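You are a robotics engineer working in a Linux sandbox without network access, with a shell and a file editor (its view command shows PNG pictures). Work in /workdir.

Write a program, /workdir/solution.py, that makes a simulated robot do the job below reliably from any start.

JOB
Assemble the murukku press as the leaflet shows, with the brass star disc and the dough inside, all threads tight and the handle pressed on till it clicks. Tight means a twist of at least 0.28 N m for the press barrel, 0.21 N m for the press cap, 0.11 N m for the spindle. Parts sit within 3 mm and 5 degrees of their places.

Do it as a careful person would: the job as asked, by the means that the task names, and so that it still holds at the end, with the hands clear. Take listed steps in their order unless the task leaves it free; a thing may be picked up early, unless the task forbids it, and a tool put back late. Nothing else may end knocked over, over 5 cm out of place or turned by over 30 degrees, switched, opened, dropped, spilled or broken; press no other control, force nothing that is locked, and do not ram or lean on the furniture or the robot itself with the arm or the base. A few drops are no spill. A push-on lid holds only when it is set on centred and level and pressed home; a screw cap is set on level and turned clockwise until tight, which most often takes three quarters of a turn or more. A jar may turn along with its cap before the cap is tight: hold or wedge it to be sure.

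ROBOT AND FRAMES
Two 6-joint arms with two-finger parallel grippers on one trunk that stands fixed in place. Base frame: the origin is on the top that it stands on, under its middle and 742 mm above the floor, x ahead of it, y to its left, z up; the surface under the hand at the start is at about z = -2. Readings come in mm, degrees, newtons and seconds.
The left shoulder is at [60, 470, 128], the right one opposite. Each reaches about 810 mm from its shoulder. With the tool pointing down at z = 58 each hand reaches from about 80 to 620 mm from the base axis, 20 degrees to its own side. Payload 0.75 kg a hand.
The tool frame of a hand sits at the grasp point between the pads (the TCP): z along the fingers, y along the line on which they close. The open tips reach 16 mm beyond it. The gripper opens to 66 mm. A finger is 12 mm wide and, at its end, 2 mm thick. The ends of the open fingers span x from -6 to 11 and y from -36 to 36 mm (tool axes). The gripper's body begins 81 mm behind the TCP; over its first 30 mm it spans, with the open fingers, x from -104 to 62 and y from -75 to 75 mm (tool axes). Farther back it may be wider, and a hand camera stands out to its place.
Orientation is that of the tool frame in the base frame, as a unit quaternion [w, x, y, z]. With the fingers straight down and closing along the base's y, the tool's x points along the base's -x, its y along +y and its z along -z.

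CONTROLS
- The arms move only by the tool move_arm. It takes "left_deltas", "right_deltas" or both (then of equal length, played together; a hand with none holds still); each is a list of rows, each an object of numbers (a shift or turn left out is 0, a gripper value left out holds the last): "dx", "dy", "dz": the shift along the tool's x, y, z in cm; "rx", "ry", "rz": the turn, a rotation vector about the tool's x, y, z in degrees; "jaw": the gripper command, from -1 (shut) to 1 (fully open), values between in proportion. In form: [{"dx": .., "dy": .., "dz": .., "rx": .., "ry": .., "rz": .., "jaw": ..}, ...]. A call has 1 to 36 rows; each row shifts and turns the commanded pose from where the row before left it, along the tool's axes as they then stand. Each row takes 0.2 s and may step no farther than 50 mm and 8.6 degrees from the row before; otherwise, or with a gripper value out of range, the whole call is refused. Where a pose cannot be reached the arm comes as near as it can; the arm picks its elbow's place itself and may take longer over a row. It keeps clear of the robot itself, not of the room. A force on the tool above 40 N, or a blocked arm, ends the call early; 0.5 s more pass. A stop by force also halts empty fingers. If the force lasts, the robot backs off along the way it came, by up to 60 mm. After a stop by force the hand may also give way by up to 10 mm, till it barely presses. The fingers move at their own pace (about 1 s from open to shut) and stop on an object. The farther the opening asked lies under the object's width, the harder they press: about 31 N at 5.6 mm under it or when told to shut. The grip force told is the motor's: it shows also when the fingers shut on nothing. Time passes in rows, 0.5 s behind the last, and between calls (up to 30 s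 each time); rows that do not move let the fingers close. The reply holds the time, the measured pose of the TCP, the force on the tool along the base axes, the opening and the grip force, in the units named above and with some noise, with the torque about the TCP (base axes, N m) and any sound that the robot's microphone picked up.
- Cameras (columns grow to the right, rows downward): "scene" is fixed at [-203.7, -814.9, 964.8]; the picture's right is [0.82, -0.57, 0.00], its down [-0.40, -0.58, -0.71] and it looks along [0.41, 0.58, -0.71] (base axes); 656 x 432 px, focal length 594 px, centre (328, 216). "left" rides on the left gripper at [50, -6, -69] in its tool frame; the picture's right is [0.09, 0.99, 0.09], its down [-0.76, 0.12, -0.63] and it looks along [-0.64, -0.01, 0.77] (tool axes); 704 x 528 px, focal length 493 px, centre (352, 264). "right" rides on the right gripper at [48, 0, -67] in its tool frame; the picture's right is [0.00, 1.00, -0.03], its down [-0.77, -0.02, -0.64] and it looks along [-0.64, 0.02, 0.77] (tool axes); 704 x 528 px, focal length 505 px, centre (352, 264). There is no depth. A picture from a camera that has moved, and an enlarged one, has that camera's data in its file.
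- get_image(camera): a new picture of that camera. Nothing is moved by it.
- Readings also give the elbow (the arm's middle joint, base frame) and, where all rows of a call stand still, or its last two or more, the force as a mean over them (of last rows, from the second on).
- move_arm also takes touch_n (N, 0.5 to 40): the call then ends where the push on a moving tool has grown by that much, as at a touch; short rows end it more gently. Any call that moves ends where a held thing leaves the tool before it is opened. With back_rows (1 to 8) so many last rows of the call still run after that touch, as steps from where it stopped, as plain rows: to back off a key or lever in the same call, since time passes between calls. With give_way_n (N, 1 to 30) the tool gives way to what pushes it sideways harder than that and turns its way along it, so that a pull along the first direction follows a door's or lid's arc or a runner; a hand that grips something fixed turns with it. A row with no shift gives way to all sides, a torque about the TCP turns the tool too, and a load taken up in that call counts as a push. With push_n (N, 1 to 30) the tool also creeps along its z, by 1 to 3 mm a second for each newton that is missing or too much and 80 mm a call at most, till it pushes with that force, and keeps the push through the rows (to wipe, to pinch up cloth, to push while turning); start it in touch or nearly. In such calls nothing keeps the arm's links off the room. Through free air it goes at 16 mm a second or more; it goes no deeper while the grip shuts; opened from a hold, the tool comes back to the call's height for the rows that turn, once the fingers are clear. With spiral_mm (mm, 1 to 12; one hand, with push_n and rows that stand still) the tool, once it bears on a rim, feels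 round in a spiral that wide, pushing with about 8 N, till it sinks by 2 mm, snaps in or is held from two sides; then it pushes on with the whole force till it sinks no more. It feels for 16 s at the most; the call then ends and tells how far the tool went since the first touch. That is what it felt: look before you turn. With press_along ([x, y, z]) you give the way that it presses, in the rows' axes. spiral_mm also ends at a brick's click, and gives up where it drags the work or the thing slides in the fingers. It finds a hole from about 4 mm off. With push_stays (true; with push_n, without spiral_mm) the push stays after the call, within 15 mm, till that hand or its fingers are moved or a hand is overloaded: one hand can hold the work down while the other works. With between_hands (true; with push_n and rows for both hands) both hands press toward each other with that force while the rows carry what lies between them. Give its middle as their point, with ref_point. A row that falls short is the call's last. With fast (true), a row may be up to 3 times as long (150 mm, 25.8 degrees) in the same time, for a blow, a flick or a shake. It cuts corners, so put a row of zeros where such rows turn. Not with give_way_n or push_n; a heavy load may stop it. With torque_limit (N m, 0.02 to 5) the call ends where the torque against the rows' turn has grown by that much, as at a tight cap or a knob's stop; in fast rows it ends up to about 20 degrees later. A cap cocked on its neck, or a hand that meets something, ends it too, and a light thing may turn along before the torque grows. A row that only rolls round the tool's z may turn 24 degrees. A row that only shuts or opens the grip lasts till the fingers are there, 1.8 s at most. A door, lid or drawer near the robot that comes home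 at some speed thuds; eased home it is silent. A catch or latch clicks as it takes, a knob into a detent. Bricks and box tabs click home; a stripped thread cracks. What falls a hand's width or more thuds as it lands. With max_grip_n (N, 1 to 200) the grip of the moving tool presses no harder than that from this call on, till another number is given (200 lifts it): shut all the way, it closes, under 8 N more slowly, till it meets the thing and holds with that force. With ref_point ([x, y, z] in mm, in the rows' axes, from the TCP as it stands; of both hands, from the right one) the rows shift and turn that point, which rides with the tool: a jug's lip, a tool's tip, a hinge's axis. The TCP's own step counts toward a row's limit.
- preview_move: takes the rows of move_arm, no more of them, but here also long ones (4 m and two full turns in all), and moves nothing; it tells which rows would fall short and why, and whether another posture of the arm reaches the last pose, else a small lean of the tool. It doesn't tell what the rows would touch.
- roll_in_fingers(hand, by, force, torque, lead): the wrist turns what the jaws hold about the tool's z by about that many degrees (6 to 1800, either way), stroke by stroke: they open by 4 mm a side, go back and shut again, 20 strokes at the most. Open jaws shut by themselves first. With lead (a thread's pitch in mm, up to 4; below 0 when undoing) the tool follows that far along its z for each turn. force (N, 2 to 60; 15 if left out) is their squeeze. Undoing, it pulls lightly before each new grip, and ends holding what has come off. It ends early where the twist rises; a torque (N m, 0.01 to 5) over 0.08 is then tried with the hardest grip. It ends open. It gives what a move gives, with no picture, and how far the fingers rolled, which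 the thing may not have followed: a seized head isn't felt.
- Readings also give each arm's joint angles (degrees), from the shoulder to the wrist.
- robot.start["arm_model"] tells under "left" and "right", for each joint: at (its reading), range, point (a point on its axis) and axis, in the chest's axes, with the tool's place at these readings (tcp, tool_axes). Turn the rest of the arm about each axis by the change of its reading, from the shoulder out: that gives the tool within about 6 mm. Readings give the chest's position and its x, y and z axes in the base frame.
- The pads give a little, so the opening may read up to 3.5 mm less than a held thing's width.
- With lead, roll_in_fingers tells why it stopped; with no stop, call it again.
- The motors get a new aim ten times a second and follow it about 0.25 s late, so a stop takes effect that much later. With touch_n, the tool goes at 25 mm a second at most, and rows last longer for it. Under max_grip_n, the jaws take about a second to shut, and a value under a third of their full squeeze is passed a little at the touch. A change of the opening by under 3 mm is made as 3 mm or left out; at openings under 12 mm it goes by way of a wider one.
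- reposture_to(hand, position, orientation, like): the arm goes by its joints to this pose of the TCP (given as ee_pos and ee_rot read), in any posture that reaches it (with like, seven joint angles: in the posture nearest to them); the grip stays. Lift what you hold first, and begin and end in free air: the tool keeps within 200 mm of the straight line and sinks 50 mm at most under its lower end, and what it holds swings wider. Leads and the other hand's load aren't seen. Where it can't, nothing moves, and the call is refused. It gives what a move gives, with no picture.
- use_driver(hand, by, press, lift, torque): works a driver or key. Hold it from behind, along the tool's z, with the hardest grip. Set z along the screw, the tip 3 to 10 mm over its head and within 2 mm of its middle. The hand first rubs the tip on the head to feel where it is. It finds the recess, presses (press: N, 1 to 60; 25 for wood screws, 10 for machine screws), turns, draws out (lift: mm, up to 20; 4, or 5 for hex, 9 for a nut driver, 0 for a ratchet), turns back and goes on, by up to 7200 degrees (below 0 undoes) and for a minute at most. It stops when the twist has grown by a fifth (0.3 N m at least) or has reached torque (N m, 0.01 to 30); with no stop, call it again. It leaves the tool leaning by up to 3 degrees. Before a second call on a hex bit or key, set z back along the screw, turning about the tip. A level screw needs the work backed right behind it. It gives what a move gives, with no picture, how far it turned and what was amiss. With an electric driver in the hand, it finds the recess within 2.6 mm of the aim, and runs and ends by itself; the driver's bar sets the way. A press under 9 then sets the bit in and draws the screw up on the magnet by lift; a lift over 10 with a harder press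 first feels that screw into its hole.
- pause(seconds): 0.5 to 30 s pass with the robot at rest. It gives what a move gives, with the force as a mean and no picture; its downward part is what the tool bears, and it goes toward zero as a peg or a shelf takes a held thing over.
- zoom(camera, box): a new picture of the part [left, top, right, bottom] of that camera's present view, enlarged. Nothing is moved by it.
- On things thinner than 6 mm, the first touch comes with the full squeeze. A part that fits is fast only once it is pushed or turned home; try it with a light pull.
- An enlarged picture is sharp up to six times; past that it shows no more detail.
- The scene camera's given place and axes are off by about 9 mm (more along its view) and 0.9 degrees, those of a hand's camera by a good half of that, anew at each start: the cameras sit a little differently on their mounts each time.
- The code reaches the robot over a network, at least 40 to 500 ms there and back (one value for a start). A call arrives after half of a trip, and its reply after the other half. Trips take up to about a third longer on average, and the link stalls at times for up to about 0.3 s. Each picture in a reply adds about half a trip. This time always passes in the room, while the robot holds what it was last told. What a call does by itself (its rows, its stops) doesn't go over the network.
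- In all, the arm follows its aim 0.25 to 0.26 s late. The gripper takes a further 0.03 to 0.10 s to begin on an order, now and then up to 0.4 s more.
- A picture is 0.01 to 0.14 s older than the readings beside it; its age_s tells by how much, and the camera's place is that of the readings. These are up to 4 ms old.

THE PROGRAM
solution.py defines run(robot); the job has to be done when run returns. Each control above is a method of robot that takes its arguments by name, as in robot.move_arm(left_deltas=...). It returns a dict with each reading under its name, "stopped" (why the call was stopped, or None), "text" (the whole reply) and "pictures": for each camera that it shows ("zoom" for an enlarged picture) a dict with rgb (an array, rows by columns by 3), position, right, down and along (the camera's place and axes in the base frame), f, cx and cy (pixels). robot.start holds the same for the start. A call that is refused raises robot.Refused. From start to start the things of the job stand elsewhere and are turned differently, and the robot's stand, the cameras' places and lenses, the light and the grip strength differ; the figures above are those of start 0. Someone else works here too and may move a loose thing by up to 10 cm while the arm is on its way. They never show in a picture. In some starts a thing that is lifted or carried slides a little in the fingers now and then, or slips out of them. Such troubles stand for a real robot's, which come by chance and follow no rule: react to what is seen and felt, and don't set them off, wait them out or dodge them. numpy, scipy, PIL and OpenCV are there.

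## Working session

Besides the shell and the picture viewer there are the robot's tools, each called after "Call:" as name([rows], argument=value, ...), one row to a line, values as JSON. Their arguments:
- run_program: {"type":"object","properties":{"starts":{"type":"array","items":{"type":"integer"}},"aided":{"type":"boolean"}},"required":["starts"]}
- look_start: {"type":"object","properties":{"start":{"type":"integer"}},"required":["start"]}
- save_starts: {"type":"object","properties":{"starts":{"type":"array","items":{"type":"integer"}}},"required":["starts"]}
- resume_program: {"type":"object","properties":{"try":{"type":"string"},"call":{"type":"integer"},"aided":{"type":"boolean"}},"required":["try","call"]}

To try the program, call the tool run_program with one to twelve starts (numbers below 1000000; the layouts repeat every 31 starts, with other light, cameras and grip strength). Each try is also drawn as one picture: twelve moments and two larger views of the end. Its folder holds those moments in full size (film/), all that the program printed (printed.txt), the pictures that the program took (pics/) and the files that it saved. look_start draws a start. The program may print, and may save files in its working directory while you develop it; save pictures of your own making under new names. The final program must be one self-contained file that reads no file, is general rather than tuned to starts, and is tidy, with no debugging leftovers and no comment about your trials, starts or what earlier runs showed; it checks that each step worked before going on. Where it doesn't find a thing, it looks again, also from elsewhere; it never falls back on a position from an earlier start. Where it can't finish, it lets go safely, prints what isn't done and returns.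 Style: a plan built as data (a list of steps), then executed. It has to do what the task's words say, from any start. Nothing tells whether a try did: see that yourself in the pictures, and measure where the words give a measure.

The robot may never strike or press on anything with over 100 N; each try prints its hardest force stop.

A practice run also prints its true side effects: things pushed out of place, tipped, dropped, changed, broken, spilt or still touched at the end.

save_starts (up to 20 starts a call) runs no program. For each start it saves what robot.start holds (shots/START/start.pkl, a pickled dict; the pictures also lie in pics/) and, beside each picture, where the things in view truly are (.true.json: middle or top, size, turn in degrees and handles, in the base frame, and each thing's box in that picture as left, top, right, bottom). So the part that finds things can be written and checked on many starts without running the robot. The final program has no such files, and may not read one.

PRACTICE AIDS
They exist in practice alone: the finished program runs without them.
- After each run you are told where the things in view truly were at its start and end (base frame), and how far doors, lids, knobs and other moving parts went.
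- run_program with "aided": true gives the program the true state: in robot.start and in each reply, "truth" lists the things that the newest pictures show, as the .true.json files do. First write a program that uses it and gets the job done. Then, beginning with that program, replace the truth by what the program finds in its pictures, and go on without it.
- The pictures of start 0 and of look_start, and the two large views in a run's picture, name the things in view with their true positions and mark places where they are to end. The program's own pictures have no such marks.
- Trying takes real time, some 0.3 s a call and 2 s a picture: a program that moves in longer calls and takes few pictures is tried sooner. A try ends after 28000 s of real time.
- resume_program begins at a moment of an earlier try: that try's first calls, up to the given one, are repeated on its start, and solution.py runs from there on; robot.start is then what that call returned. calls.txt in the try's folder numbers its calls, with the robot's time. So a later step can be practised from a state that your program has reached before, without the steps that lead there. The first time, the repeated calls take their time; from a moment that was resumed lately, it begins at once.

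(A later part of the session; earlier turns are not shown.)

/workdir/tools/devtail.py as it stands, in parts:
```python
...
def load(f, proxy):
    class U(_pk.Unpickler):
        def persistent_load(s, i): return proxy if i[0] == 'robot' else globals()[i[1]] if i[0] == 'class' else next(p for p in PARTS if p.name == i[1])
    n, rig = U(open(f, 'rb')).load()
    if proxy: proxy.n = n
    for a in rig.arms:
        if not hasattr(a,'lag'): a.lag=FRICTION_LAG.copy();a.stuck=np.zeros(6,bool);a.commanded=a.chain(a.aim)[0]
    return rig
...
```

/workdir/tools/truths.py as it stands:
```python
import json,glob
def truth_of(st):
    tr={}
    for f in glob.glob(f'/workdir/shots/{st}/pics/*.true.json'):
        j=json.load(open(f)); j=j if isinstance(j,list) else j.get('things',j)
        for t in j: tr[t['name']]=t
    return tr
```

View /workdir/start0/pics/000_scene.png

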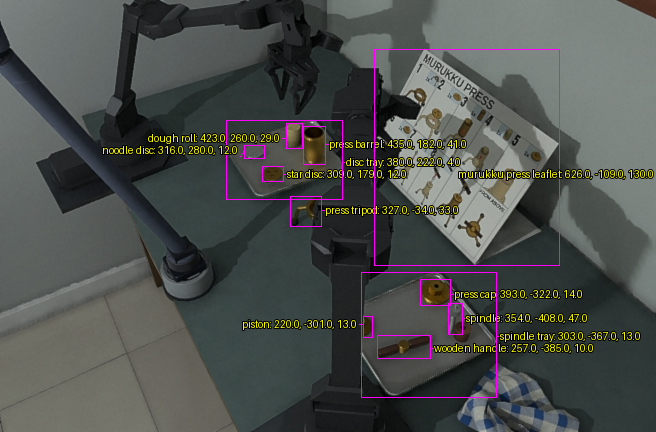

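```bash
cd /workdir && for i in 2 3 4 5 6 7 8 9 10 11 12; do echo "### s$i"; cat dev/s$i.py; done | cut -c1-330
```

```text
### s2
PINCH=np.array([2.5,0,16.])
def pick(rig,arm,part,z,width,heading,margin=12,**opt):
    W=rig.world;s=W.scale
    G=lambda: pointing_down(W.current[part].at+z*UP,heading)@pose(-PINCH)
    top=part.height*s-z
    arm.set_opening(66)
    arm.move(pose(-25*toward(heading))@raised(G(),top+60));W.observe(arm.look())
    arm.set_opening(min(66,width+margin))
    arm.move(raised(G(),top+15),10);arm.settle(raised(G(),top+15),within=(1,3,1));p=arm.look();W.observe(p);overlay(p,[(part,W.current[part].pose)],s,'pre')
    arm.move(raised(G(),2),6);arm.settle(G(),within=(0.7,0.5 if part is DISC else 1.2,0.6))
    arm.set_opening(0,**opt);held=inverse(arm.tool)@W.current[part].pose;W.forget(part)
    arm.move(raised(arm.tool,45),10)
    return measure(rig,arm,part,held)
def measure(rig,arm,part,held):
    p=arm.look();cam=p.camera;p.camera=arm.camera_mount
    f=fit_part(p,part,held,rig.world.scale,(2,2,2,2,2,5))
    log('held guess',difference(held@spun(-bearing(held[0,:2])*0),pose(turn=(0,180,0)))[:3],held[:3,2],'fit',f and (f.pose[:3,3],f.pose[:3,2]/RAD,f.quality,f.in_view))
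    overlay(p,[(part,f.pose if f else held)],rig.world.scale,'held');p.camera=cam;truth(rig,part.name)
    return f.pose if f else held
def over(held,at,heading):
    T=pose(at)@inverse(held)
    return pose(at)@spun(heading-bearing(-T[:3,0]))@inverse(held)
def peek(rig,arm,part,held,tgt):
    p=arm.look();s=rig.world.scale
    if part: p.block(apply(arm.tool@held,s*np.array([part.radius*toward(a)+z*UP for a in range(0,360,15) for z in(0,part.height)])))
    rig.world.observe(p);overlay(p,[(x.part,x.pose) for x in rig.world.current.values()],s,'peek');log('target',rig.world.current[tgt].at)
def script(rig):
    W=rig.world;s=W.scale;arm=rig.left
    held=pick(rig,arm,DISC,0.3,55*s,-60)
    tri=W.current[TRIPOD];h=arm.outward(tri.at)
    arm.move(raised(arm.tool,70))
    arm.move(over(held,tri.at+(76.5*s+45)*UP+45*toward(h),h));peek(rig,arm,DISC,held,TRIPOD)
    arm.move(over(held,tri.at+(76.5*s+25)*UP+50*toward(h+90),h));peek(rig,arm,DISC,held,TRIPOD)
    tri=W.current[TRIPOD]
    T=over(held,tri.at+(76.5*s+2)*UP,h)
    arm.move(raised(T,20),10);arm.move(raised(T,3),5);arm.settle(T,held[:3,3],(0.4,0.8,0.8));arm.look();truth(rig,'star disc')
    arm.set_opening(66);arm.move(pose(-15*toward(h))@raised(arm.tool,40),10);arm.look();truth(rig,'star disc','tripod')
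    save(rig,'disc')
    arm.move(raised(arm.tool,60))
    held=rig.held=pick(rig,arm,BARREL,85.2*s-22,56*s,-90)
    arm.move(raised(arm.tool,60))
    arm.move(over(held,tri.at+(76.5*s+15)*UP+55*toward(h+90),h));peek(rig,arm,BARREL,held,TRIPOD)
    save(rig,'barrelheld')
### s3
PINCH=np.array([2.5,0,16.])
def pick(rig,arm,part,z,width,heading,margin=12,**opt):
    W=rig.world;s=W.scale
    G=lambda: pointing_down(W.current[part].at+z*UP,heading)@pose(-PINCH)
    top=part.height*s-z
    arm.set_opening(66)
    arm.move(pose(-25*toward(heading))@raised(G(),top+60));W.observe(arm.look())
    arm.set_opening(min(66,width+margin))
    arm.move(raised(G(),top+15),10);arm.settle(raised(G(),top+15),within=(1,3,1));p=arm.look();W.observe(p);overlay(p,[(part,W.current[part].pose)],s,'pre')
    arm.move(raised(G(),2),6);arm.settle(G(),within=(0.7,0.5 if part is DISC else 1.2,0.6))
    arm.set_opening(0,**opt);held=inverse(arm.tool)@W.current[part].pose;W.forget(part)
    arm.move(raised(arm.tool,45),10)
    return measure(rig,arm,part,held)
def measure(rig,arm,part,held):
    p=arm.look();cam=p.camera;p.camera=arm.camera_mount
    f=fit_part(p,part,held,rig.world.scale,(2,2,2,2,2,5))
    log('held guess',difference(held@spun(-bearing(held[0,:2])*0),pose(turn=(0,180,0)))[:3],held[:3,2],'fit',f and (f.pose[:3,3],f.pose[:3,2]/RAD,f.quality,f.in_view))
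    overlay(p,[(part,f.pose if f else held)],rig.world.scale,'held');p.camera=cam;truth(rig,part.name)
    return f.pose if f else held
def over(held,at,heading):
    T=pose(at)@inverse(held)
    return pose(at)@spun(heading-bearing(-T[:3,0]))@inverse(held)
def peek(rig,arm,part,held,tgt):
    p=arm.look();s=rig.world.scale
    if part: p.block(apply(arm.tool@held,s*np.array([part.radius*toward(a)+z*UP for a in range(0,360,15) for z in(0,part.height)])))
    rig.world.observe(p);overlay(p,[(x.part,x.pose) for x in rig.world.current.values()],s,'peek');log('target',rig.world.current[tgt].at)
def twist(arm,centre,angle,lead,pace=8,**opt):
    T0=arm.true_chain(arm.aim)[0];n=int(abs(angle)/pace)+1;aims=[arm.aim]
    for f in np.arange(1,n+1)/n:
        aims.append(arm.joints_for(T0@pose(centre)@pose((0,0,lead*angle*f/360),(0,0,angle*f))@pose(-np.array(centre)),aims[-1]))
    r=arm.command(aims[1:],**opt);log('   defl',arm.q-aims[-1],'q6 %.2f'%arm.q[5]);return r
def resync(arm):
    T=arm.chain(arm.q-arm.sag)[0];arm.aim=arm.q-arm.sag
    arm.take_readings(arm.robot.reposture_to(hand=arm.side,position=T[:3,3].tolist(),orientation=np.roll(Rotation.from_matrix(T[:3,:3]).as_quat(),1).tolist()))
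STIFF=np.array([0.75,4.6,4.0,1.36,0.65,0.18])
def bear(arm,force):
    T,ax,hi=arm.true_chain(arm.q);tau=np.cross(ax,(T[:3,3]-hi)/1000)@(-force*UP)
    return (tau/STIFF+np.sign(tau)*FRICTION_LAG)*[0,1,1,0,0,0]
def roll(arm,angle,pace=8,**opt):
    n=int(abs(angle)/pace-1e-6)+1;sg=np.sign(arm.axes[5]@arm.home_pose[:3,2])
    r=arm.send([{'rz':angle/n}]*n,**opt);arm.aim=arm.aim+np.eye(6)[5]*sg*angle
    log('   defl',arm.q-arm.aim,'q6 %.2f'%arm.q[5],arm.tool[:3,3]);return r
def script(rig):
    W=rig.world;s=W.scale;arm=rig.left
    for k in range(5):
        roll(arm,arm.q[5]-135,20);arm.set_opening(0);arm.command([arm.q-arm.sag+f*bear(arm,7) for f in(.5,1)])
        for i in range(18):
            roll(arm,15)
            if arm.q[5]-arm.aim[5]>1.3: break
        arm.look();truth(rig,'barrel','tripod')
        if arm.q[5]-arm.aim[5]>1.3: break
        arm.command([arm.q-arm.sag]*2);arm.set_opening(66);save(rig,'stroke')
    save(rig,'snug')
    for i in range(24):
        roll(arm,2)
        if i%4==3: arm.look();truth(rig,'barrel','tripod')
### s4
PINCH=np.array([2.5,0,16.])
def pick(rig,arm,part,z,width,heading,margin=12,**opt):
    W=rig.world;s=W.scale
    G=lambda: pointing_down(W.current[part].at+z*UP,heading)@pose(-PINCH)
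    top=part.height*s-z
    arm.set_opening(66)
    arm.move(pose(-25*toward(heading))@raised(G(),top+60));W.observe(arm.look())
    arm.set_opening(min(66,width+margin))
    arm.move(raised(G(),top+15),10);arm.settle(raised(G(),top+15),within=(1,3,1));p=arm.look();W.observe(p);overlay(p,[(part,W.current[part].pose)],s,'pre')
    arm.move(raised(G(),2),6);arm.settle(G(),within=(0.7,0.5 if part is DISC else 1.2,0.6))
    arm.set_opening(0,**opt);held=inverse(arm.tool)@W.current[part].pose;W.forget(part)
    arm.move(raised(arm.tool,45),10)
    return measure(rig,arm,part,held)
def measure(rig,arm,part,held):
    p=arm.look();cam=p.camera;p.camera=arm.camera_mount
    f=fit_part(p,part,held,rig.world.scale,(2,2,2,2,2,5))
    log('held guess',difference(held@spun(-bearing(held[0,:2])*0),pose(turn=(0,180,0)))[:3],held[:3,2],'fit',f and (f.pose[:3,3],f.pose[:3,2]/RAD,f.quality,f.in_view))
    overlay(p,[(part,f.pose if f else held)],rig.world.scale,'held');p.camera=cam;truth(rig,part.name)
    return f.pose if f else held
def over(held,at,heading):
    T=pose(at)@inverse(held)
    return pose(at)@spun(heading-bearing(-T[:3,0]))@inverse(held)
def peek(rig,arm,part,held,tgt):
    p=arm.look();s=rig.world.scale
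    if part: p.block(apply(arm.tool@held,s*np.array([part.radius*toward(a)+z*UP for a in range(0,360,15) for z in(0,part.height)])))
    rig.world.observe(p);overlay(p,[(x.part,x.pose) for x in rig.world.current.values()],s,'peek');log('target',rig.world.current[tgt].at)
def twist(arm,centre,angle,lead,pace=8,**opt):
    T0=arm.true_chain(arm.aim)[0];n=int(abs(angle)/pace)+1;aims=[arm.aim]
    for f in np.arange(1,n+1)/n:
        aims.append(arm.joints_for(T0@pose(centre)@pose((0,0,lead*angle*f/360),(0,0,angle*f))@pose(-np.array(centre)),aims[-1]))
    r=arm.command(aims[1:],**opt);log('   defl',arm.q-aims[-1],'q6 %.2f'%arm.q[5]);return r
def resync(arm):
    T=arm.chain(arm.q-arm.sag)[0];arm.aim=arm.q-arm.sag
    arm.take_readings(arm.robot.reposture_to(hand=arm.side,position=T[:3,3].tolist(),orientation=np.roll(Rotation.from_matrix(T[:3,:3]).as_quat(),1).tolist()))
STIFF=np.array([0.75,4.6,4.0,1.36,0.65,0.18])
def bear(arm,force):
    T,ax,hi=arm.true_chain(arm.q);tau=np.cross(ax,(T[:3,3]-hi)/1000)@(-force*UP)
    return (tau/STIFF+np.sign(tau)*FRICTION_LAG)*[0,1,1,0,0,0]
def roll(arm,angle,pace=8,**opt):
    n=int(abs(angle)/pace-1e-6)+1;sg=np.sign(arm.axes[5]@arm.home_pose[:3,2])
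    r=arm.send([{'rz':angle/n}]*n,**opt);arm.aim=arm.aim+np.eye(6)[5]*sg*angle
    log('   defl',arm.q-arm.aim,'q6 %.2f'%arm.q[5],arm.tool[:3,3]);return r
def inspect(rig,arm,part,rest,h):
    W=rig.world;s=W.scale;tri=W.current[TRIPOD];top=tri.at+(rest+part.height)*s*UP
    W.expect(part,pose(tri.at+rest*s*UP),rest*s,(3,1))
    T=pointing_down(top+45*UP-35*toward(h),h)
    arm.move(pose((0,0,T[2,3]-arm.tool[2,3]))@arm.tool,10);arm.set_opening(66);arm.move(T);p=arm.look();W.observe(p);overlay(p,[(x.part,x.pose) for x in W.current.values()],s,'insp')
    log('INSPECT',part.name,W.current[part].at,(W.current[part].at[2]-W.table)/s);truth(rig,part.name,'tripod')
def offer(rig,arm,held,at,h,depth,within=(0.4,1.5,0.6)):
    T=over(held,at+4*UP,h)
    arm.move(pose((0,0,T[2,3]+8-arm.tool[2,3]))@arm.tool);arm.move(raised(T,8));arm.move(raised(T,1),5);arm.settle(T,held[:3,3],within)
    arm.move(raised(T,-4-depth),3);log('OFFER z',(arm.tool@held)[:3,3]-at)
def script(rig):
    W=rig.world;s=W.scale;arm=rig.left;h=arm.outward(W.current[TRIPOD].at)
    arm.command([arm.q-arm.sag]*2);arm.set_opening(66)
    inspect(rig,arm,BARREL,68,h)
    held=pick(rig,arm,DOUGH,46*s,43*s,-180,max_grip_n=4)
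    offer(rig,arm,held,W.current[BARREL].at+85.2*s*UP,h,44*s,(0.8,2,0.8));arm.look();truth(rig,'dough')
    arm.set_opening(50,max_grip_n=200);arm.move(raised(arm.tool,30),10);arm.look();truth(rig,'dough');rig.park(arm);save(rig,'dough')
    arm=rig.right;h=arm.outward(W.current[TRIPOD].at);arm.set_opening(66)
    arm.move(pointing_down(W.current[BARREL].at+(85.2*s+45)*UP-25*toward(h),h));p=arm.look();W.observe(p)
    held=pick(rig,arm,PISTON,11*s,18*s,60)
    offer(rig,arm,held,W.current[BARREL].at+85.2*s*UP,h,29*s);arm.look();truth(rig,'piston','dough')
    arm.set_opening(22);arm.move(raised(arm.tool,50),5);arm.look();truth(rig,'piston','dough');save(rig,'piston')
    y=bearing(W.current[CAP].pose[:3,0]);PINCH[0]=0.5
    held=rig.held=pick(rig,arm,CAP,13.5*s,28*s,90+wrapped(y+30-90,60),16)
    offer(rig,arm,held,W.current[BARREL].at+85.2*s*UP,h+150,8);arm.look();truth(rig,'cap');save(rig,'capset')
### s5
PINCH=np.array([2.5,0,16.])
def pick(rig,arm,part,z,width,heading,margin=12,**opt):
    W=rig.world;s=W.scale
    G=lambda: pointing_down(W.current[part].at+z*UP,heading)@pose(-PINCH)
    top=part.height*s-z
    arm.set_opening(66)
    arm.move(pose(-25*toward(heading))@raised(G(),top+60));W.observe(arm.look())
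    arm.set_opening(min(66,width+margin))
    arm.move(raised(G(),top+15),10);arm.settle(raised(G(),top+15),within=(1,3,1));p=arm.look();W.observe(p);overlay(p,[(part,W.current[part].pose)],s,'pre')
    arm.move(raised(G(),2),6);arm.settle(G(),within=(0.7,0.5 if part is DISC else 1.2,0.6))
    arm.set_opening(0,**opt);held=inverse(arm.tool)@W.current[part].pose;W.forget(part)
    arm.move(raised(arm.tool,45),10)
    return measure(rig,arm,part,held)
def measure(rig,arm,part,held):
    p=arm.look();cam=p.camera;p.camera=arm.camera_mount
    f=fit_part(p,part,held,rig.world.scale,(2,2,2,2,2,5))
    log('held guess',difference(held@spun(-bearing(held[0,:2])*0),pose(turn=(0,180,0)))[:3],held[:3,2],'fit',f and (f.pose[:3,3],f.pose[:3,2]/RAD,f.quality,f.in_view))
    overlay(p,[(part,f.pose if f else held)],rig.world.scale,'held');p.camera=cam;truth(rig,part.name)
    return f.pose if f else held
def over(held,at,heading):
    T=pose(at)@inverse(held)
    return pose(at)@spun(heading-bearing(-T[:3,0]))@inverse(held)
def peek(rig,arm,part,held,tgt):
    p=arm.look();s=rig.world.scale
    if part: p.block(apply(arm.tool@held,s*np.array([part.radius*toward(a)+z*UP for a in range(0,360,15) for z in(0,part.height)])))
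    rig.world.observe(p);overlay(p,[(x.part,x.pose) for x in rig.world.current.values()],s,'peek');log('target',rig.world.current[tgt].at)
def twist(arm,centre,angle,lead,pace=8,**opt):
    T0=arm.true_chain(arm.aim)[0];n=int(abs(angle)/pace)+1;aims=[arm.aim]
    for f in np.arange(1,n+1)/n:
        aims.append(arm.joints_for(T0@pose(centre)@pose((0,0,lead*angle*f/360),(0,0,angle*f))@pose(-np.array(centre)),aims[-1]))
    r=arm.command(aims[1:],**opt);log('   defl',arm.q-aims[-1],'q6 %.2f'%arm.q[5]);return r
def resync(arm):
    T=arm.chain(arm.q-arm.sag)[0];arm.aim=arm.q-arm.sag
    arm.take_readings(arm.robot.reposture_to(hand=arm.side,position=T[:3,3].tolist(),orientation=np.roll(Rotation.from_matrix(T[:3,:3]).as_quat(),1).tolist()))
STIFF=np.array([0.75,4.6,4.0,1.36,0.65,0.18])
def bear(arm,force):
    T,ax,hi=arm.true_chain(arm.q);tau=np.cross(ax,(T[:3,3]-hi)/1000)@(-force*UP)
    return (tau/STIFF+np.sign(tau)*FRICTION_LAG)*[0,1,1,0,0,0]
def roll(arm,angle,pace=8,**opt):
    n=int(abs(angle)/pace-1e-6)+1;sg=np.sign(arm.axes[5]@arm.home_pose[:3,2])
    r=arm.send([{'rz':angle/n}]*n,**opt);arm.aim=arm.aim+np.eye(6)[5]*sg*angle
    log('   defl',arm.q-arm.aim,'q6 %.2f'%arm.q[5],arm.tool[:3,3]);return r
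def inspect(rig,arm,part,rest,h):
    W=rig.world;s=W.scale;tri=W.current[TRIPOD];top=tri.at+(rest+part.height)*s*UP
    W.expect(part,pose(tri.at+rest*s*UP),rest*s,(3,1))
    T=pointing_down(top+45*UP-35*toward(h),h)
    arm.move(pose((0,0,T[2,3]-arm.tool[2,3]))@arm.tool,10);arm.set_opening(66);arm.move(T);p=arm.look();W.observe(p);overlay(p,[(x.part,x.pose) for x in W.current.values()],s,'insp')
    log('INSPECT',part.name,W.current[part].at,(W.current[part].at[2]-W.table)/s);truth(rig,part.name,'tripod')
def offer(rig,arm,held,at,h,depth,within=(0.4,1.5,0.6)):
    T=over(held,at+4*UP,h)
    arm.move(pose((0,0,T[2,3]+8-arm.tool[2,3]))@arm.tool);arm.move(raised(T,8));arm.move(raised(T,1),5);arm.settle(T,held[:3,3],within)
    arm.move(raised(T,-4-depth),3);log('OFFER z',(arm.tool@held)[:3,3]-at)
def state(rig,arm,held,ref,*names):
    T=arm.tool@held;log('   held at',T[:3,3]-ref,'lean',T[:2,2]/RAD,'defl',arm.q-arm.aim-arm.sag)
    if names: arm.look();truth(rig,*names)
def script(rig):
    W=rig.world;s=W.scale;arm=rig.right;held=rig.held;ref=W.current[BARREL].at+85.2*s*UP
    state(rig,arm,held,ref,'cap','barrel')
    arm.command([arm.q-arm.sag+0.5*bear(arm,4)]*2);state(rig,arm,held,ref,'cap')
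    measure(rig,arm,CAP,held)
    arm.set_opening(40);state(rig,arm,held,ref,'cap');scene(rig,ref,50)
    save(rig,'capfree')
### s6
PINCH=np.array([2.5,0,16.])
def pick(rig,arm,part,z,width,heading,margin=12,**opt):
    W=rig.world;s=W.scale
    G=lambda: pointing_down(W.current[part].at+z*UP,heading)@pose(-PINCH)
< truncated lines 238-812 >
...[0];n=int(abs(angle)/pace)+1;aims=[arm.aim]
    for f in np.arange(1,n+1)/n:
        aims.append(arm.joints_for(T0@pose(centre)@pose((0,0,lead*angle*f/360),(0,0,angle*f))@pose(-np.array(centre)),aims[-1]))
    r=arm.command(aims[1:],**opt);log('   defl',arm.q-aims[-1],'q6 %.2f'%arm.q[5]);return r
def resync(arm):
    T=arm.chain(arm.q-arm.sag)[0];arm.aim=arm.q-arm.sag
    arm.take_readings(arm.robot.reposture_to(hand=arm.side,position=T[:3,3].tolist(),orientation=np.roll(Rotation.from_matrix(T[:3,:3]).as_quat(),1).tolist()))
STIFF=np.array([0.75,4.6,4.0,1.36,0.65,0.18])
def bear(arm,force):
    T,ax,hi=arm.true_chain(arm.q);tau=np.cross(ax,(T[:3,3]-hi)/1000)@(-force*UP)
    return (tau/STIFF+np.sign(tau)*FRICTION_LAG)*[0,1,1,0,0,0]
def roll(arm,angle,pace=8,**opt):
    n=int(abs(angle)/pace-1e-6)+1;sg=np.sign(arm.axes[5]@arm.home_pose[:3,2])
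    r=arm.send([{'rz':angle/n}]*n,**opt);arm.aim=arm.aim+np.eye(6)[5]*sg*angle
    log('   defl',arm.q-arm.aim,'q6 %.2f'%arm.q[5],arm.tool[:3,3]);return r
def inspect(rig,arm,part,rest,h):
    W=rig.world;s=W.scale;tri=W.current[TRIPOD];top=tri.at+(rest+part.height)*s*UP
    W.expect(part,pose(tri.at+rest*s*UP),rest*s,(3,1))
    T=pointing_down(top+45*UP-35*toward(h),h)
    arm.move(pose((0,0,T[2,3]-arm.tool[2,3]))@arm.tool,10);arm.set_opening(66);arm.move(T);p=arm.look();W.observe(p);overlay(p,[(x.part,x.pose) for x in W.current.values()],s,'insp')
    log('INSPECT',part.name,W.current[part].at,(W.current[part].at[2]-W.table)/s);truth(rig,part.name,'tripod')
def offer(rig,arm,held,at,h,depth,within=(0.4,1.5,0.6)):
    T=over(held,at+4*UP,h)
    arm.move(pose((0,0,T[2,3]+8-arm.tool[2,3]))@arm.tool);arm.move(raised(T,8));arm.move(raised(T,1),5);arm.settle(T,held[:3,3],within)
    arm.move(raised(T,-4-depth),3);log('OFFER z',(arm.tool@held)[:3,3]-at)
def state(rig,arm,held,ref,*names):
    T=arm.tool@held;log('   held at',T[:3,3]-ref,'lean',T[:2,2]/RAD,'defl',arm.q-arm.aim-arm.sag)
    if names: arm.look();truth(rig,*names)
def qroll(arm,angle,pace=8,**opt):
    n=int(abs(angle)/pace-1e-6)+1;sg=np.sign(arm.axes[5]@arm.home_pose[:3,2])
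    r=arm.send([{'rz':angle/n}]*n,**opt);arm.aim=arm.aim+np.eye(6)[5]*sg*angle;return -(arm.q[5]-arm.aim[5])*sg
def screw(rig,arm,part,wide,stroke,push,chunk=20,n=8,lim=1.5,**opt):
    for k in range(n):
        back=60*np.floor((170-arm.q[5])/60)
        sg=np.sign(arm.axes[5]@arm.home_pose[:3,2])
        back=60*np.floor((170+sg*arm.q[5])/60)
        if back>0: qroll(arm,-back,20)
        arm.set_opening(0,**opt);arm.command([arm.q-arm.sag+f*bear(arm,push) for f in(.5,1)]);D=[]
        for i in range(stroke//chunk):
            D.append(qroll(arm,chunk))
            if D[-1]>lim: break
        log('STROKE',np.array(D),arm.tool[:3,3],arm.opening)
        arm.look();truth(rig,part.name,'tripod')
        if D[-1]>lim: return True
        arm.command([arm.q-arm.sag]*2);arm.set_opening(wide)
def resync(arm):
    T=arm.commanded=arm.chain(arm.q-arm.sag)[0];arm.aim=arm.q-arm.sag;arm.drive*=0
    arm.take_readings(arm.robot.reposture_to(hand=arm.side,position=T[:3,3].tolist(),orientation=np.roll(Rotation.from_matrix(T[:3,:3]).as_quat(),1).tolist()))
def qroll(arm,angle,pace=20,**opt):
    n=int(abs(angle)/pace-1e-6)+1
    rows=[arm.row(np.array([0,0,0,0,0,angle/n])) for _ in range(n)];arm.aim=arm.aim+np.eye(6)[5]*sum(r['rz'] for r in rows)
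    arm.send(rows,**opt);return arm.aim[5]-arm.q[5]
def screw(rig,arm,part,wide,stroke,push,axis,z,pitch,chunk=60,n=8,lim=1.3,step=60,**opt):
    for k in range(n):
        h=bearing(-arm.tool[:3,0]);G=pointing_down(np.r_[axis[:2],z+16],h)
        arm.settle(G,np.array([0,0,10.]),(1.5,2,1.2))
        back=step*np.floor((170+arm.q[5])/step)
        base=qroll(arm,-back)+0.15 if back>0 else -arm.sag[5]
        log('before grip',arm.tool[:3,3]-G[:3,3],base)
        arm.set_opening(0,**opt);free=arm.aim.copy();rest=arm.aim-arm.drive*arm.lag;arm.command([rest+f*bear(arm,push) for f in(.5,1)]);D=[];P=[]
        for i in range(stroke//chunk):
            D.append(qroll(arm,chunk,15)-base);P.append(apply(arm.tool,(0,0,10)))
            if D[-1]>lim: break
        axis=np.mean(P,0);z-=pitch*len(D)*chunk/360
        log('STROKE',np.array(D),axis,P[-1][2]-P[0][2],arm.opening,arm.reading('ft_torque'))
        arm.look();truth(rig,part.name,'tripod')
        if D[-1]>lim: return True
        arm.command([np.r_[free[:5],arm.aim[5]]]*2);arm.set_opening(wide)
SPH=Part("spindle", [Tube(0, 4.85, 0, 35, "os"),Tube(0, 4.85, 35, 69.2, "s"), Tube(0, 11.8, 69.2, 85.2, "oOs"),Tube(0, 3.45, 85.2, 95, "s")], [],0, 12.0, 98.0, 4.0, "steel", (8.0, 85.2))
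def arc(arm,T,point,height):
    q=arm.joints_for(T,arm.q);L=flat_distance(apply(T,point),arm.shoulder)
    return arm.true_chain(q-np.eye(6)[1]*height/L/RAD)[0]
def dip(arm,point,z,force):
    p=apply(arm.tool,point);L=flat_distance(p,arm.shoulder)
    ch=(1-arm.drive[1])*arm.lag[1]+(p[2]-z)/L/RAD+force*L/1000/STIFF[1];arm.drive[1]=1;n=int(ch/0.2)+2
    arm.command([arm.aim+np.eye(6)[1]*ch*k/n for k in range(1,n+1)]);log('DIP',apply(arm.tool,point)-p,'above goal',apply(arm.tool,point)[2]-z)
def dip(arm,point,z,force):
    p=apply(arm.tool,point);L=flat_distance(p,arm.shoulder);q=arm.q
    drive=np.array([0,1,0.5,0,0,0.]);ch=(drive-arm.drive)*arm.lag;arm.drive=drive;a=arm.aim+ch
    d=(p[2]-z)/L/RAD+force*L/1000/STIFF[1];n=int(d/0.2)+1
    arm.command([arm.aim+ch/2]+[a+np.eye(6)[1]*d*k/n for k in range(0,n+1)]);log('DIP',apply(arm.tool,point)-p,'above goal',apply(arm.tool,point)[2]-z,'dq',arm.q-q)
def script(rig):
    W=rig.world;s=W.scale;arm=rig.right;held=rig.held
    top=apply(W.current[SPINDLE].pose,98*s*UP);h=arm.outward(top);T=over(held,top,h)
    for k in range(4):
        state(rig,arm,held,top,'handle')
        dip(arm,held[:3,3],top[2]-3,2);state(rig,arm,held,top,'handle')
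        if apply(arm.tool,held[:3,3])[2]<top[2]-2: break
        arm.move(arc(arm,T,held[:3,3],3),5);arm.settle(arc(arm,T,held[:3,3],2.5),held[:3,3],(0.6,1.5,0.8))
    else: return
    dip(arm,held[:3,3],top[2]-7,2);state(rig,arm,held,top,'handle')
    save(rig,'dipped')
    for f in(5,9,13,17,21,25):
        q=arm.joints_for(raised(T,apply(arm.tool,held[:3,3])[2]-top[2]),arm.q)
        a=q-arm.sag+bear(arm,f);r=arm.command([(arm.aim+a)/2,a,a,a]);log('F',f,arm.reading('contact_force'));state(rig,arm,held,top,'handle')
        if 'click' in r['text']: log({k:v for k,v in r.items() if 'sound' in k or 'hear' in k});break
    truth(rig,'spindle','tripod');save(rig,'pressed')
### s12
PINCH=np.array([2.5,0,16.])
def pick(rig,arm,part,z,width,heading,margin=12,**opt):
    W=rig.world;s=W.scale
    G=lambda: pointing_down(W.current[part].at+z*UP,heading)@pose(-PINCH)
    top=part.height*s-z
    arm.set_opening(66)
    arm.move(pose(-25*toward(heading))@raised(G(),top+60));W.observe(arm.look())
    arm.set_opening(min(66,width+margin))
    arm.move(raised(G(),top+15),10);arm.settle(raised(G(),top+15),within=(1,3,1));p=arm.look();W.observe(p);overlay(p,[(part,W.current[part].pose)],s,'pre')
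    arm.move(raised(G(),2),6);arm.settle(G(),within=(0.7,0.5 if part is DISC else 1.2,0.6))
    arm.set_opening(0,**opt);held=inverse(arm.tool)@W.current[part].pose;W.forget(part)
    arm.move(raised(arm.tool,45),10)
    return measure(rig,arm,part,held)
def measure(rig,arm,part,held):
    p=arm.look();cam=p.camera;p.camera=arm.camera_mount
    f=fit_part(p,part,held,rig.world.scale,(2,2,2,2,2,5))
    log('held guess',difference(held@spun(-bearing(held[0,:2])*0),pose(turn=(0,180,0)))[:3],held[:3,2],'fit',f and (f.pose[:3,3],f.pose[:3,2]/RAD,f.quality,f.in_view))
    overlay(p,[(part,f.pose if f else held)],rig.world.scale,'held');p.camera=cam;truth(rig,part.name)
    return f.pose if f else held
def over(held,at,heading):
    T=pose(at)@inverse(held)
    return pose(at)@spun(heading-bearing(-T[:3,0]))@inverse(held)
def peek(rig,arm,part,held,tgt):
    p=arm.look();s=rig.world.scale
    if part: p.block(apply(arm.tool@held,s*np.array([part.radius*toward(a)+z*UP for a in range(0,360,15) for z in(0,part.height)])))
    rig.world.observe(p);overlay(p,[(x.part,x.pose) for x in rig.world.current.values()],s,'peek');log('target',rig.world.current[tgt].at)
def twist(arm,centre,angle,lead,pace=8,**opt):
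    T0=arm.true_chain(arm.aim)[0];n=int(abs(angle)/pace)+1;aims=[arm.aim]
    for f in np.arange(1,n+1)/n:
        aims.append(arm.joints_for(T0@pose(centre)@pose((0,0,lead*angle*f/360),(0,0,angle*f))@pose(-np.array(centre)),aims[-1]))
    r=arm.command(aims[1:],**opt);log('   defl',arm.q-aims[-1],'q6 %.2f'%arm.q[5]);return r
def resync(arm):
    T=arm.chain(arm.q-arm.sag)[0];arm.aim=arm.q-arm.sag
    arm.take_readings(arm.robot.reposture_to(hand=arm.side,position=T[:3,3].tolist(),orientation=np.roll(Rotation.from_matrix(T[:3,:3]).as_quat(),1).tolist()))
STIFF=np.array([0.75,4.6,4.0,1.36,0.65,0.18])
def bear(arm,force):
    T,ax,hi=arm.true_chain(arm.q);tau=np.cross(ax,(T[:3,3]-hi)/1000)@(-force*UP)
    return (tau/STIFF+np.sign(tau)*FRICTION_LAG)*[0,1,1,0,0,0]
def roll(arm,angle,pace=8,**opt):
    n=int(abs(angle)/pace-1e-6)+1;sg=np.sign(arm.axes[5]@arm.home_pose[:3,2])
    r=arm.send([{'rz':angle/n}]*n,**opt);arm.aim=arm.aim+np.eye(6)[5]*sg*angle
    log('   defl',arm.q-arm.aim,'q6 %.2f'%arm.q[5],arm.tool[:3,3]);return r
def inspect(rig,arm,part,rest,h):
    W=rig.world;s=W.scale;tri=W.current[TRIPOD];top=tri.at+(rest+part.height)*s*UP
    W.expect(part,pose(tri.at+rest*s*UP),rest*s,(3,1))
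    T=pointing_down(top+45*UP-35*toward(h),h)
    arm.move(pose((0,0,T[2,3]-arm.tool[2,3]))@arm.tool,10);arm.set_opening(66);arm.move(T);p=arm.look();W.observe(p);overlay(p,[(x.part,x.pose) for x in W.current.values()],s,'insp')
    log('INSPECT',part.name,W.current[part].at,(W.current[part].at[2]-W.table)/s);truth(rig,part.name,'tripod')
def offer(rig,arm,held,at,h,depth,within=(0.4,1.5,0.6)):
    T=over(held,at+4*UP,h)
    arm.move(pose((0,0,T[2,3]+8-arm.tool[2,3]))@arm.tool);arm.move(raised(T,8));arm.move(raised(T,1),5);arm.settle(T,held[:3,3],within)
    arm.move(raised(T,-4-depth),3);log('OFFER z',(arm.tool@held)[:3,3]-at)
def state(rig,arm,held,ref,*names):
    T=arm.tool@held;log('   held at',T[:3,3]-ref,'lean',T[:2,2]/RAD,'defl',arm.q-arm.aim-arm.sag)
    if names: arm.look();truth(rig,*names)
def qroll(arm,angle,pace=8,**opt):
    n=int(abs(angle)/pace-1e-6)+1;sg=np.sign(arm.axes[5]@arm.home_pose[:3,2])
    r=arm.send([{'rz':angle/n}]*n,**opt);arm.aim=arm.aim+np.eye(6)[5]*sg*angle;return -(arm.q[5]-arm.aim[5])*sg
def screw(rig,arm,part,wide,stroke,push,chunk=20,n=8,lim=1.5,**opt):
    for k in range(n):
        back=60*np.floor((170-arm.q[5])/60)
        sg=np.sign(arm.axes[5]@arm.home_pose[:3,2])
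        back=60*np.floor((170+sg*arm.q[5])/60)
        if back>0: qroll(arm,-back,20)
        arm.set_opening(0,**opt);arm.command([arm.q-arm.sag+f*bear(arm,push) for f in(.5,1)]);D=[]
        for i in range(stroke//chunk):
            D.append(qroll(arm,chunk))
            if D[-1]>lim: break
        log('STROKE',np.array(D),arm.tool[:3,3],arm.opening)
        arm.look();truth(rig,part.name,'tripod')
        if D[-1]>lim: return True
        arm.command([arm.q-arm.sag]*2);arm.set_opening(wide)
def resync(arm):
    T=arm.commanded=arm.chain(arm.q-arm.sag)[0];arm.aim=arm.q-arm.sag;arm.drive*=0
    arm.take_readings(arm.robot.reposture_to(hand=arm.side,position=T[:3,3].tolist(),orientation=np.roll(Rotation.from_matrix(T[:3,:3]).as_quat(),1).tolist()))
def qroll(arm,angle,pace=20,**opt):
    n=int(abs(angle)/pace-1e-6)+1
    rows=[arm.row(np.array([0,0,0,0,0,angle/n])) for _ in range(n)];arm.aim=arm.aim+np.eye(6)[5]*sum(r['rz'] for r in rows)
    arm.send(rows,**opt);return arm.aim[5]-arm.q[5]
def screw(rig,arm,part,wide,stroke,push,axis,z,pitch,chunk=60,n=8,lim=1.3,step=60,**opt):
    for k in range(n):
        h=bearing(-arm.tool[:3,0]);G=pointing_down(np.r_[axis[:2],z+16],h)
        arm.settle(G,np.array([0,0,10.]),(1.5,2,1.2))
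        back=step*np.floor((170+arm.q[5])/step)
        base=qroll(arm,-back)+0.15 if back>0 else -arm.sag[5]
        log('before grip',arm.tool[:3,3]-G[:3,3],base)
        arm.set_opening(0,**opt);free=arm.aim.copy();rest=arm.aim-arm.drive*arm.lag;arm.command([rest+f*bear(arm,push) for f in(.5,1)]);D=[];P=[]
        for i in range(stroke//chunk):
            D.append(qroll(arm,chunk,15)-base);P.append(apply(arm.tool,(0,0,10)))
            if D[-1]>lim: break
        axis=np.mean(P,0);z-=pitch*len(D)*chunk/360
        log('STROKE',np.array(D),axis,P[-1][2]-P[0][2],arm.opening,arm.reading('ft_torque'))
        arm.look();truth(rig,part.name,'tripod')
        if D[-1]>lim: return True
        arm.command([np.r_[free[:5],arm.aim[5]]]*2);arm.set_opening(wide)
SPH=Part("spindle", [Tube(0, 4.85, 0, 35, "os"),Tube(0, 4.85, 35, 69.2, "s"), Tube(0, 11.8, 69.2, 85.2, "oOs"),Tube(0, 3.45, 85.2, 95, "s")], [],0, 12.0, 98.0, 4.0, "steel", (8.0, 85.2))
def arc(arm,T,point,height):
    q=arm.joints_for(T,arm.q);L=flat_distance(apply(T,point),arm.shoulder)
    return arm.true_chain(q-np.eye(6)[1]*height/L/RAD)[0]
def dip(arm,point,z,force):
    p=apply(arm.tool,point);L=flat_distance(p,arm.shoulder)
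    ch=(1-arm.drive[1])*arm.lag[1]+(p[2]-z)/L/RAD+force*L/1000/STIFF[1];arm.drive[1]=1;n=int(ch/0.2)+2
    arm.command([arm.aim+np.eye(6)[1]*ch*k/n for k in range(1,n+1)]);log('DIP',apply(arm.tool,point)-p,'above goal',apply(arm.tool,point)[2]-z)
def dip(arm,point,z,force):
    p=apply(arm.tool,point);L=flat_distance(p,arm.shoulder);q=arm.q
    drive=np.array([0,1,0.5,0,0,0.]);ch=(drive-arm.drive)*arm.lag;arm.drive=drive;a=arm.aim+ch
    d=(p[2]-z)/L/RAD+force*L/1000/STIFF[1];n=int(d/0.2)+1
    arm.command([arm.aim+ch/2]+[a+np.eye(6)[1]*d*k/n for k in range(0,n+1)]);log('DIP',apply(arm.tool,point)-p,'above goal',apply(arm.tool,point)[2]-z,'dq',arm.q-q)
def script(rig):
    W=rig.world;s=W.scale;arm=rig.right
    top=apply(W.current[SPINDLE].pose,98*s*UP);h=arm.outward(top)
    arm.set_opening(50);arm.move(raised(arm.tool,35),10);resync(arm)
    W.forget(SPINDLE);W.expect(HANDLE,pose(top-11*UP,(0,0,h)),top[2]-11-W.table,(2,1));arm.set_opening(66)
    p=arm.look();W.observe(p);overlay(p,[(x.part,x.pose) for x in W.current.values()],s,'insp');log(W.current[HANDLE].at-top);truth(rig,'handle')
    arm.set_opening(0);hub=top+7*UP;T=pointing_down(hub,h)@pose(-FINGERTIP)
    arm.move(arc(arm,T,FINGERTIP,5),5);arm.settle(arc(arm,T,FINGERTIP,3),FINGERTIP,(0.8,1.5,0.8));save(rig,'hover')
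    dip(arm,FINGERTIP,hub[2]-1,3);ft=pose(FINGERTIP,(0,180,0))
    for f in(5,8,11,14,17,20,23,26,29):
        q=arm.joints_for(raised(T,apply(arm.tool,FINGERTIP)[2]-hub[2]),arm.q)
        a=q-arm.sag+bear(arm,f);a[2]-=FRICTION_LAG[2];r=arm.command([(arm.aim+a)/2,a,a,a]);log('F',f,arm.reading('contact_force'));state(rig,arm,ft,hub)
        if 'click' in r['text'] or r['stopped']: log(r['text'],list(r));break
    arm.look();truth(rig,'handle','spindle','tripod');save(rig,'pressed')
    arm.move(raised(arm.tool,30),5);rig.park(arm);scene(rig,top-100*UP,150)
```

```bash
cd /workdir && python - <<'E'
import sys; sys.path.insert(0,'tools')
from truths import truth_of
import numpy as np
t=truth_of(0)
for k,v in t.items(): print(v)
import pickle
s=pickle.load(open('shots/0/start.pkl','rb'))
print(s['arm_model']['left'])
print(s.keys())
E
```

```text
{'name': 'press tripod', 'centre': [327.0, -34.0, 33.0], 'size': [136.0, 120.0, 71.0], 'yaw': -82.0, 'tilt': 0, 'foot_top_z': [-2.0, 69.0], 'box': [59, 0, 204, 81]}
{'name': 'star disc', 'centre': [309.0, 179.0, 12.0], 'size': [51.0, 51.0, 3.0], 'yaw': -117.0, 'tilt': 0, 'foot_top_z': [11.0, 13.0], 'box': [494, 0, 570, 20]}
{'name': 'dough roll', 'centre': [423.0, 260.0, 29.0], 'size': [40.0, 40.0, 54.0], 'yaw': 95.0, 'tilt': 0, 'foot_top_z': [2.0, 56.0], 'box': [590, 143, 674, 192]}
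{'name': 'piston', 'centre': [220.0, -301.0, 13.0], 'size': [45.0, 45.0, 22.0], 'yaw': 76.0, 'tilt': 0, 'foot_top_z': [1.0, 24.0]}
{'name': 'press barrel', 'centre': [435.0, 182.0, 41.0], 'size': [52.0, 52.0, 79.0], 'yaw': 63.0, 'tilt': 0, 'foot_top_z': [2.0, 80.0], 'box': [453, 140, 557, 271]}
{'name': 'press cap', 'centre': [393.0, -322.0, 14.0], 'size': [59.0, 59.0, 25.0], 'yaw': 6.0, 'tilt': 0, 'foot_top_z': [1.0, 26.0]}
{'name': 'spindle', 'centre': [354.0, -408.0, 47.0], 'size': [22.0, 22.0, 91.0], 'yaw': 29.0, 'tilt': 0, 'foot_top_z': [1.0, 92.0]}
{'name': 'wooden handle', 'centre': [257.0, -385.0, 10.0], 'size': [103.0, 20.0, 17.0], 'yaw': 164.0, 'tilt': 0, 'foot_top_z': [1.0, 18.0]}
{'name': 'disc tray', 'centre': [380.0, 222.0, 4.0], 'size': [222.0, 261.0, 13.0], 'yaw': -97.0, 'tilt': 0, 'foot_top_z': [-2.0, 11.0], 'box': [366, 0, 704, 286]}
{'name': 'noodle disc', 'centre': [316.0, 280.0, 12.0], 'size': [51.0, 51.0, 3.0], 'yaw': -97.0, 'tilt': 0, 'foot_top_z': [11.0, 13.0], 'box': [670, 0, 704, 45]}
{'name': 'spindle tray', 'centre': [303.0, -367.0, 13.0], 'size': [203.0, 240.0, 31.0], 'yaw': -97.0, 'tilt': 0, 'foot_top_z': [-2.0, 29.0]}
{'name': 'murukku press leaflet', 'centre': [626.0, -109.0, 130.0], 'size': [420.0, 193.0, 265.0], 'yaw': -94.0, 'tilt': 0, 'foot_top_z': [-2.0, 263.0], 'box': [0, 262, 372, 528]}
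{'at': [52.58, 22.08, 0.0, 55.45, 0.1, 103.32, 52.47], 'range': [[-175.0, 175.0], [-104.0, 70.0], [0.0, 0.0], [2.0, 178.0], [-175.0, 175.0], [-105.0, 126.0], [-175.0, 175.0]], 'point': [[60.0, 470.0, -48.0], [60.0, 470.0, 0.0], [60.0, 470.0, 0.0], [162.1, 336.6, 255.6], [280.7, 181.5, 298.8], [340.1, 103.9, 320.4], [339.0, 105.1, 215.7]], 'axis': [[0.0, 0.0, -1.0], [0.7942, 0.6076, 0.0], [0.0, 0.0, 0.0], [0.7942, 0.6076, 0.0], [-0.5933, 0.7755, -0.2159], [0.7945, 0.6073, -0.0017], [0.0104, -0.0109, 0.9999]], 'slides': [False, False, False, False, False, False, False], 'tcp': [338.0, 106.1, 120.7], 'tool_axes': [[-1.0, 0.0015, 0.0097], [0.0016, 0.9999, 0.0108], [-0.0096, 0.0109, -0.9999]]}
dict_keys(['stopped', 'text', 'time', 'left_ee_pos', 'left_ee_rot', 'left_contact_force', 'left_ft_torque', 'left_opening', 'left_grip_force', 'left_joint angles', 'left_elbow', 'right_ee_pos', 'right_ee_rot', 'right_contact_force', 'right_ft_torque', 'right_opening', 'right_grip_force', 'right_joint angles', 'right_elbow', 'chest position', 'chest axes', 'pictures', 'arm_model'])
```

```bash
cd /workdir && for i in 1 8 9 10; do echo "### s$i"; sed -n '/^def script/,$p' dev/s$i.py; done | cut -c1-260; grep -h "STROKE\|before grip" runs/023*/log.txt runs/020*/log.txt | cut -c1-200
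```

```text
### s1
def script(rig):
    rig.survey(); report(rig); save(rig,'survey')
    W=rig.world;s=W.scale;tri=W.current[TRIPOD];arm=rig.right
    yaw=bearing(tri.pose[:3,0]);out=arm.outward(tri.at)
    b,h=min(((yaw+l+60,yaw+l+60+e) for l in LEGS for e in(90,-90)),key=lambda x:abs(wrapped(x[1]-out-20)))
    grip=pointing_down(tri.at+32.5*s*toward(b)+(76.5*s-8)*UP,h)@pose(-FINGERTIP)
    arm.set_opening(24)
    arm.move(raised(grip,60));W.observe(arm.look())
    grip=pointing_down(tri.at+32.5*s*toward(b)+(76.5*s-8)*UP,h)@pose(-FINGERTIP)
    arm.move(raised(grip,20),10);log(difference(arm.tool,raised(grip,20)))
    arm.move(grip,8);log(difference(arm.tool,grip));arm.settle(grip);W.observe(arm.look())
    arm.set_opening(0);arm.look();rel=inverse(arm.tool)@tri.pose;save(rig,'gripped')
    arm.move(raised(arm.tool,25),8);arm.look();truth(rig,'tripod');arm.take_readings(arm.robot.pause(seconds=1))
    goal=pose((190,-35,W.table),(0,0,yaw))@inverse(rel)
    arm.move(raised(goal,25),15);arm.look();truth(rig,'tripod');arm.robot.get_image(camera='scene')
    arm.move(goal,5);arm.set_opening(24);arm.move(raised(arm.tool,70),10);W.forget(TRIPOD);W.observe(arm.look(),[TRIPOD]);report(rig)
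    rig.park(arm);save(rig,'moved')
### s8
def script(rig):
    W=rig.world;s=W.scale;arm=rig.right;held=rig.held
    for p in(TRIPOD,BARREL): W.forget(p)
    h=arm.outward(W.current[CAP].at)+120
    top=lambda:apply(W.current[CAP].pose,27.1*s*UP)
    T=over(held,top(),h);arm.move(pose((0,0,T[2,3]+12-arm.tool[2,3]))@arm.tool);held=measure(rig,arm,SPH,held);T=over(held,top(),h)
    arm.move(raised(T,14));arm.move(arc(arm,T,held[:3,3],5),5)
    p=arm.look();cam=p.camera;p.camera=arm.camera_mount;f=fit_part(p,SPH,held,s,(1,1,1,1,1,5));log(f.pose[:3,3],f.quality);p.camera=cam
    for r,a,b in((4.85,0,69),(12,69,98)): p.block(apply(arm.tool@held,s*np.array([r*toward(k)+z*UP for k in range(0,360,15) for z in(a,b)])))
    g=fit_part(p,CAP,W.current[CAP].pose,s,(3,3,0.3,0.2,0.2,5));log('cap now',g.pose[:3,3]-W.current[CAP].at,g.quality,g.in_view)
    overlay(p,[(CAP,g.pose),(SPH,arm.tool@f.pose)],s,'hover')
    arm.settle(arc(arm,T,held[:3,3],4),held[:3,3],(0.5,1.5,0.8));save(rig,'hover')
    for d in(3,7,12):
        dip(arm,held[:3,3],top()[2]-d,2 if d==3 else 0);state(rig,arm,held,top(),'spindle','cap')
        if apply(arm.tool,held[:3,3])[2]>top()[2]-d: break
    save(rig,'dipped')
### s9
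def script(rig):
    W=rig.world;s=W.scale;arm=rig.right;held=rig.held;top=apply(W.current[CAP].pose,27.1*s*UP)
    log(arm.q)
    for k in range(6):
        d=qroll(arm,45,15);log('D %.2f'%d);state(rig,arm,held,top,*(['spindle'] if k%2 else []))
    a=arm.aim.copy()
    for d in(1.5,2.5,3.0):
        arm.command([a-np.eye(6)[1]*d]*2);state(rig,arm,held,top)
    arm.look();truth(rig,'spindle','cap')
    arm.command([a-np.eye(6)[1]*1.4]*2);arm.drive[1]=0;save(rig,'started')
    arm.set_opening(44)
    screw(rig,arm,SPINDLE,44,300,4,top,apply(arm.tool,FINGERTIP)[2],3,60,n=12,step=30)
    save(rig,'spindletight')
### s10
def script(rig):
    W=rig.world;s=W.scale;arm=rig.right
    def mz(): arm.take_readings(arm.robot.pause(seconds=0.5));return arm.reading('ft_torque')[2]
    for push,steps in((4,[1,1,2,4,20]),(12,[1,1,2,4,8,20])):
        a=arm.q-arm.sag+bear(arm,push);a[5]=arm.aim[5];arm.command([a]*2)
        for k in steps:
            d=qroll(arm,k,4);log('D',k,'%.2f'%d,arm.reading('ft_torque')[2],mz(),'%.2f'%(arm.aim[5]-arm.q[5]),arm.opening)
        arm.look();truth(rig,'spindle','tripod')
    qroll(arm,arm.q[5]-arm.aim[5]);arm.command([arm.q-arm.sag]*2);arm.set_opening(50)
    at=apply(arm.tool,(0,0,10));h=arm.outward(at);W.forget(CAP)
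    W.expect(CAP,pose((*at[:2],W.table+147.5*s)),147.5*s,(2,0.5));W.expect(SPINDLE,pose((*at[:2],W.table+151*s)),151*s,(3,0.5))
    arm.move(raised(arm.tool,40),10);arm.set_opening(66)
    for hh in(h,h+90):
        arm.move(pointing_down(np.r_[at[:2],W.table+249*s+30]-15*toward(hh),hh));p=arm.look();W.observe(p);overlay(p,[(x.part,x.pose) for x in W.current.values()],s,'insp')
        log(W.current[CAP].at,W.current[SPINDLE].at,(W.current[SPINDLE].at[2]-W.current[CAP].at[2])/s,tilt_of(W.current[SPINDLE].pose))
    save(rig,'spindledone')
    y=bearing(W.current[HANDLE].pose[:3,0]);PINCH[0]=3.2
    held=rig.held=pick(rig,arm,HANDLE,3*s,22*s,y if abs(wrapped(y-60))<90 else y+180,20)
    save(rig,'handleheld')
before grip [ 0.41 -1.16 -1.95] -0.6451506706573639
STROKE [2.37] [192.25 -32.06 155.45] 0.0 26.7 [-0.06  0.23  0.42]
```

```bash
cd /workdir && sed -i '/^L=pickle/,$d' tools/layouts.py && python tools/layouts.py | cut -c1-200 | head -5
```

```text
8 [('napkin', [250.0, -510.0, 15.0])]
```

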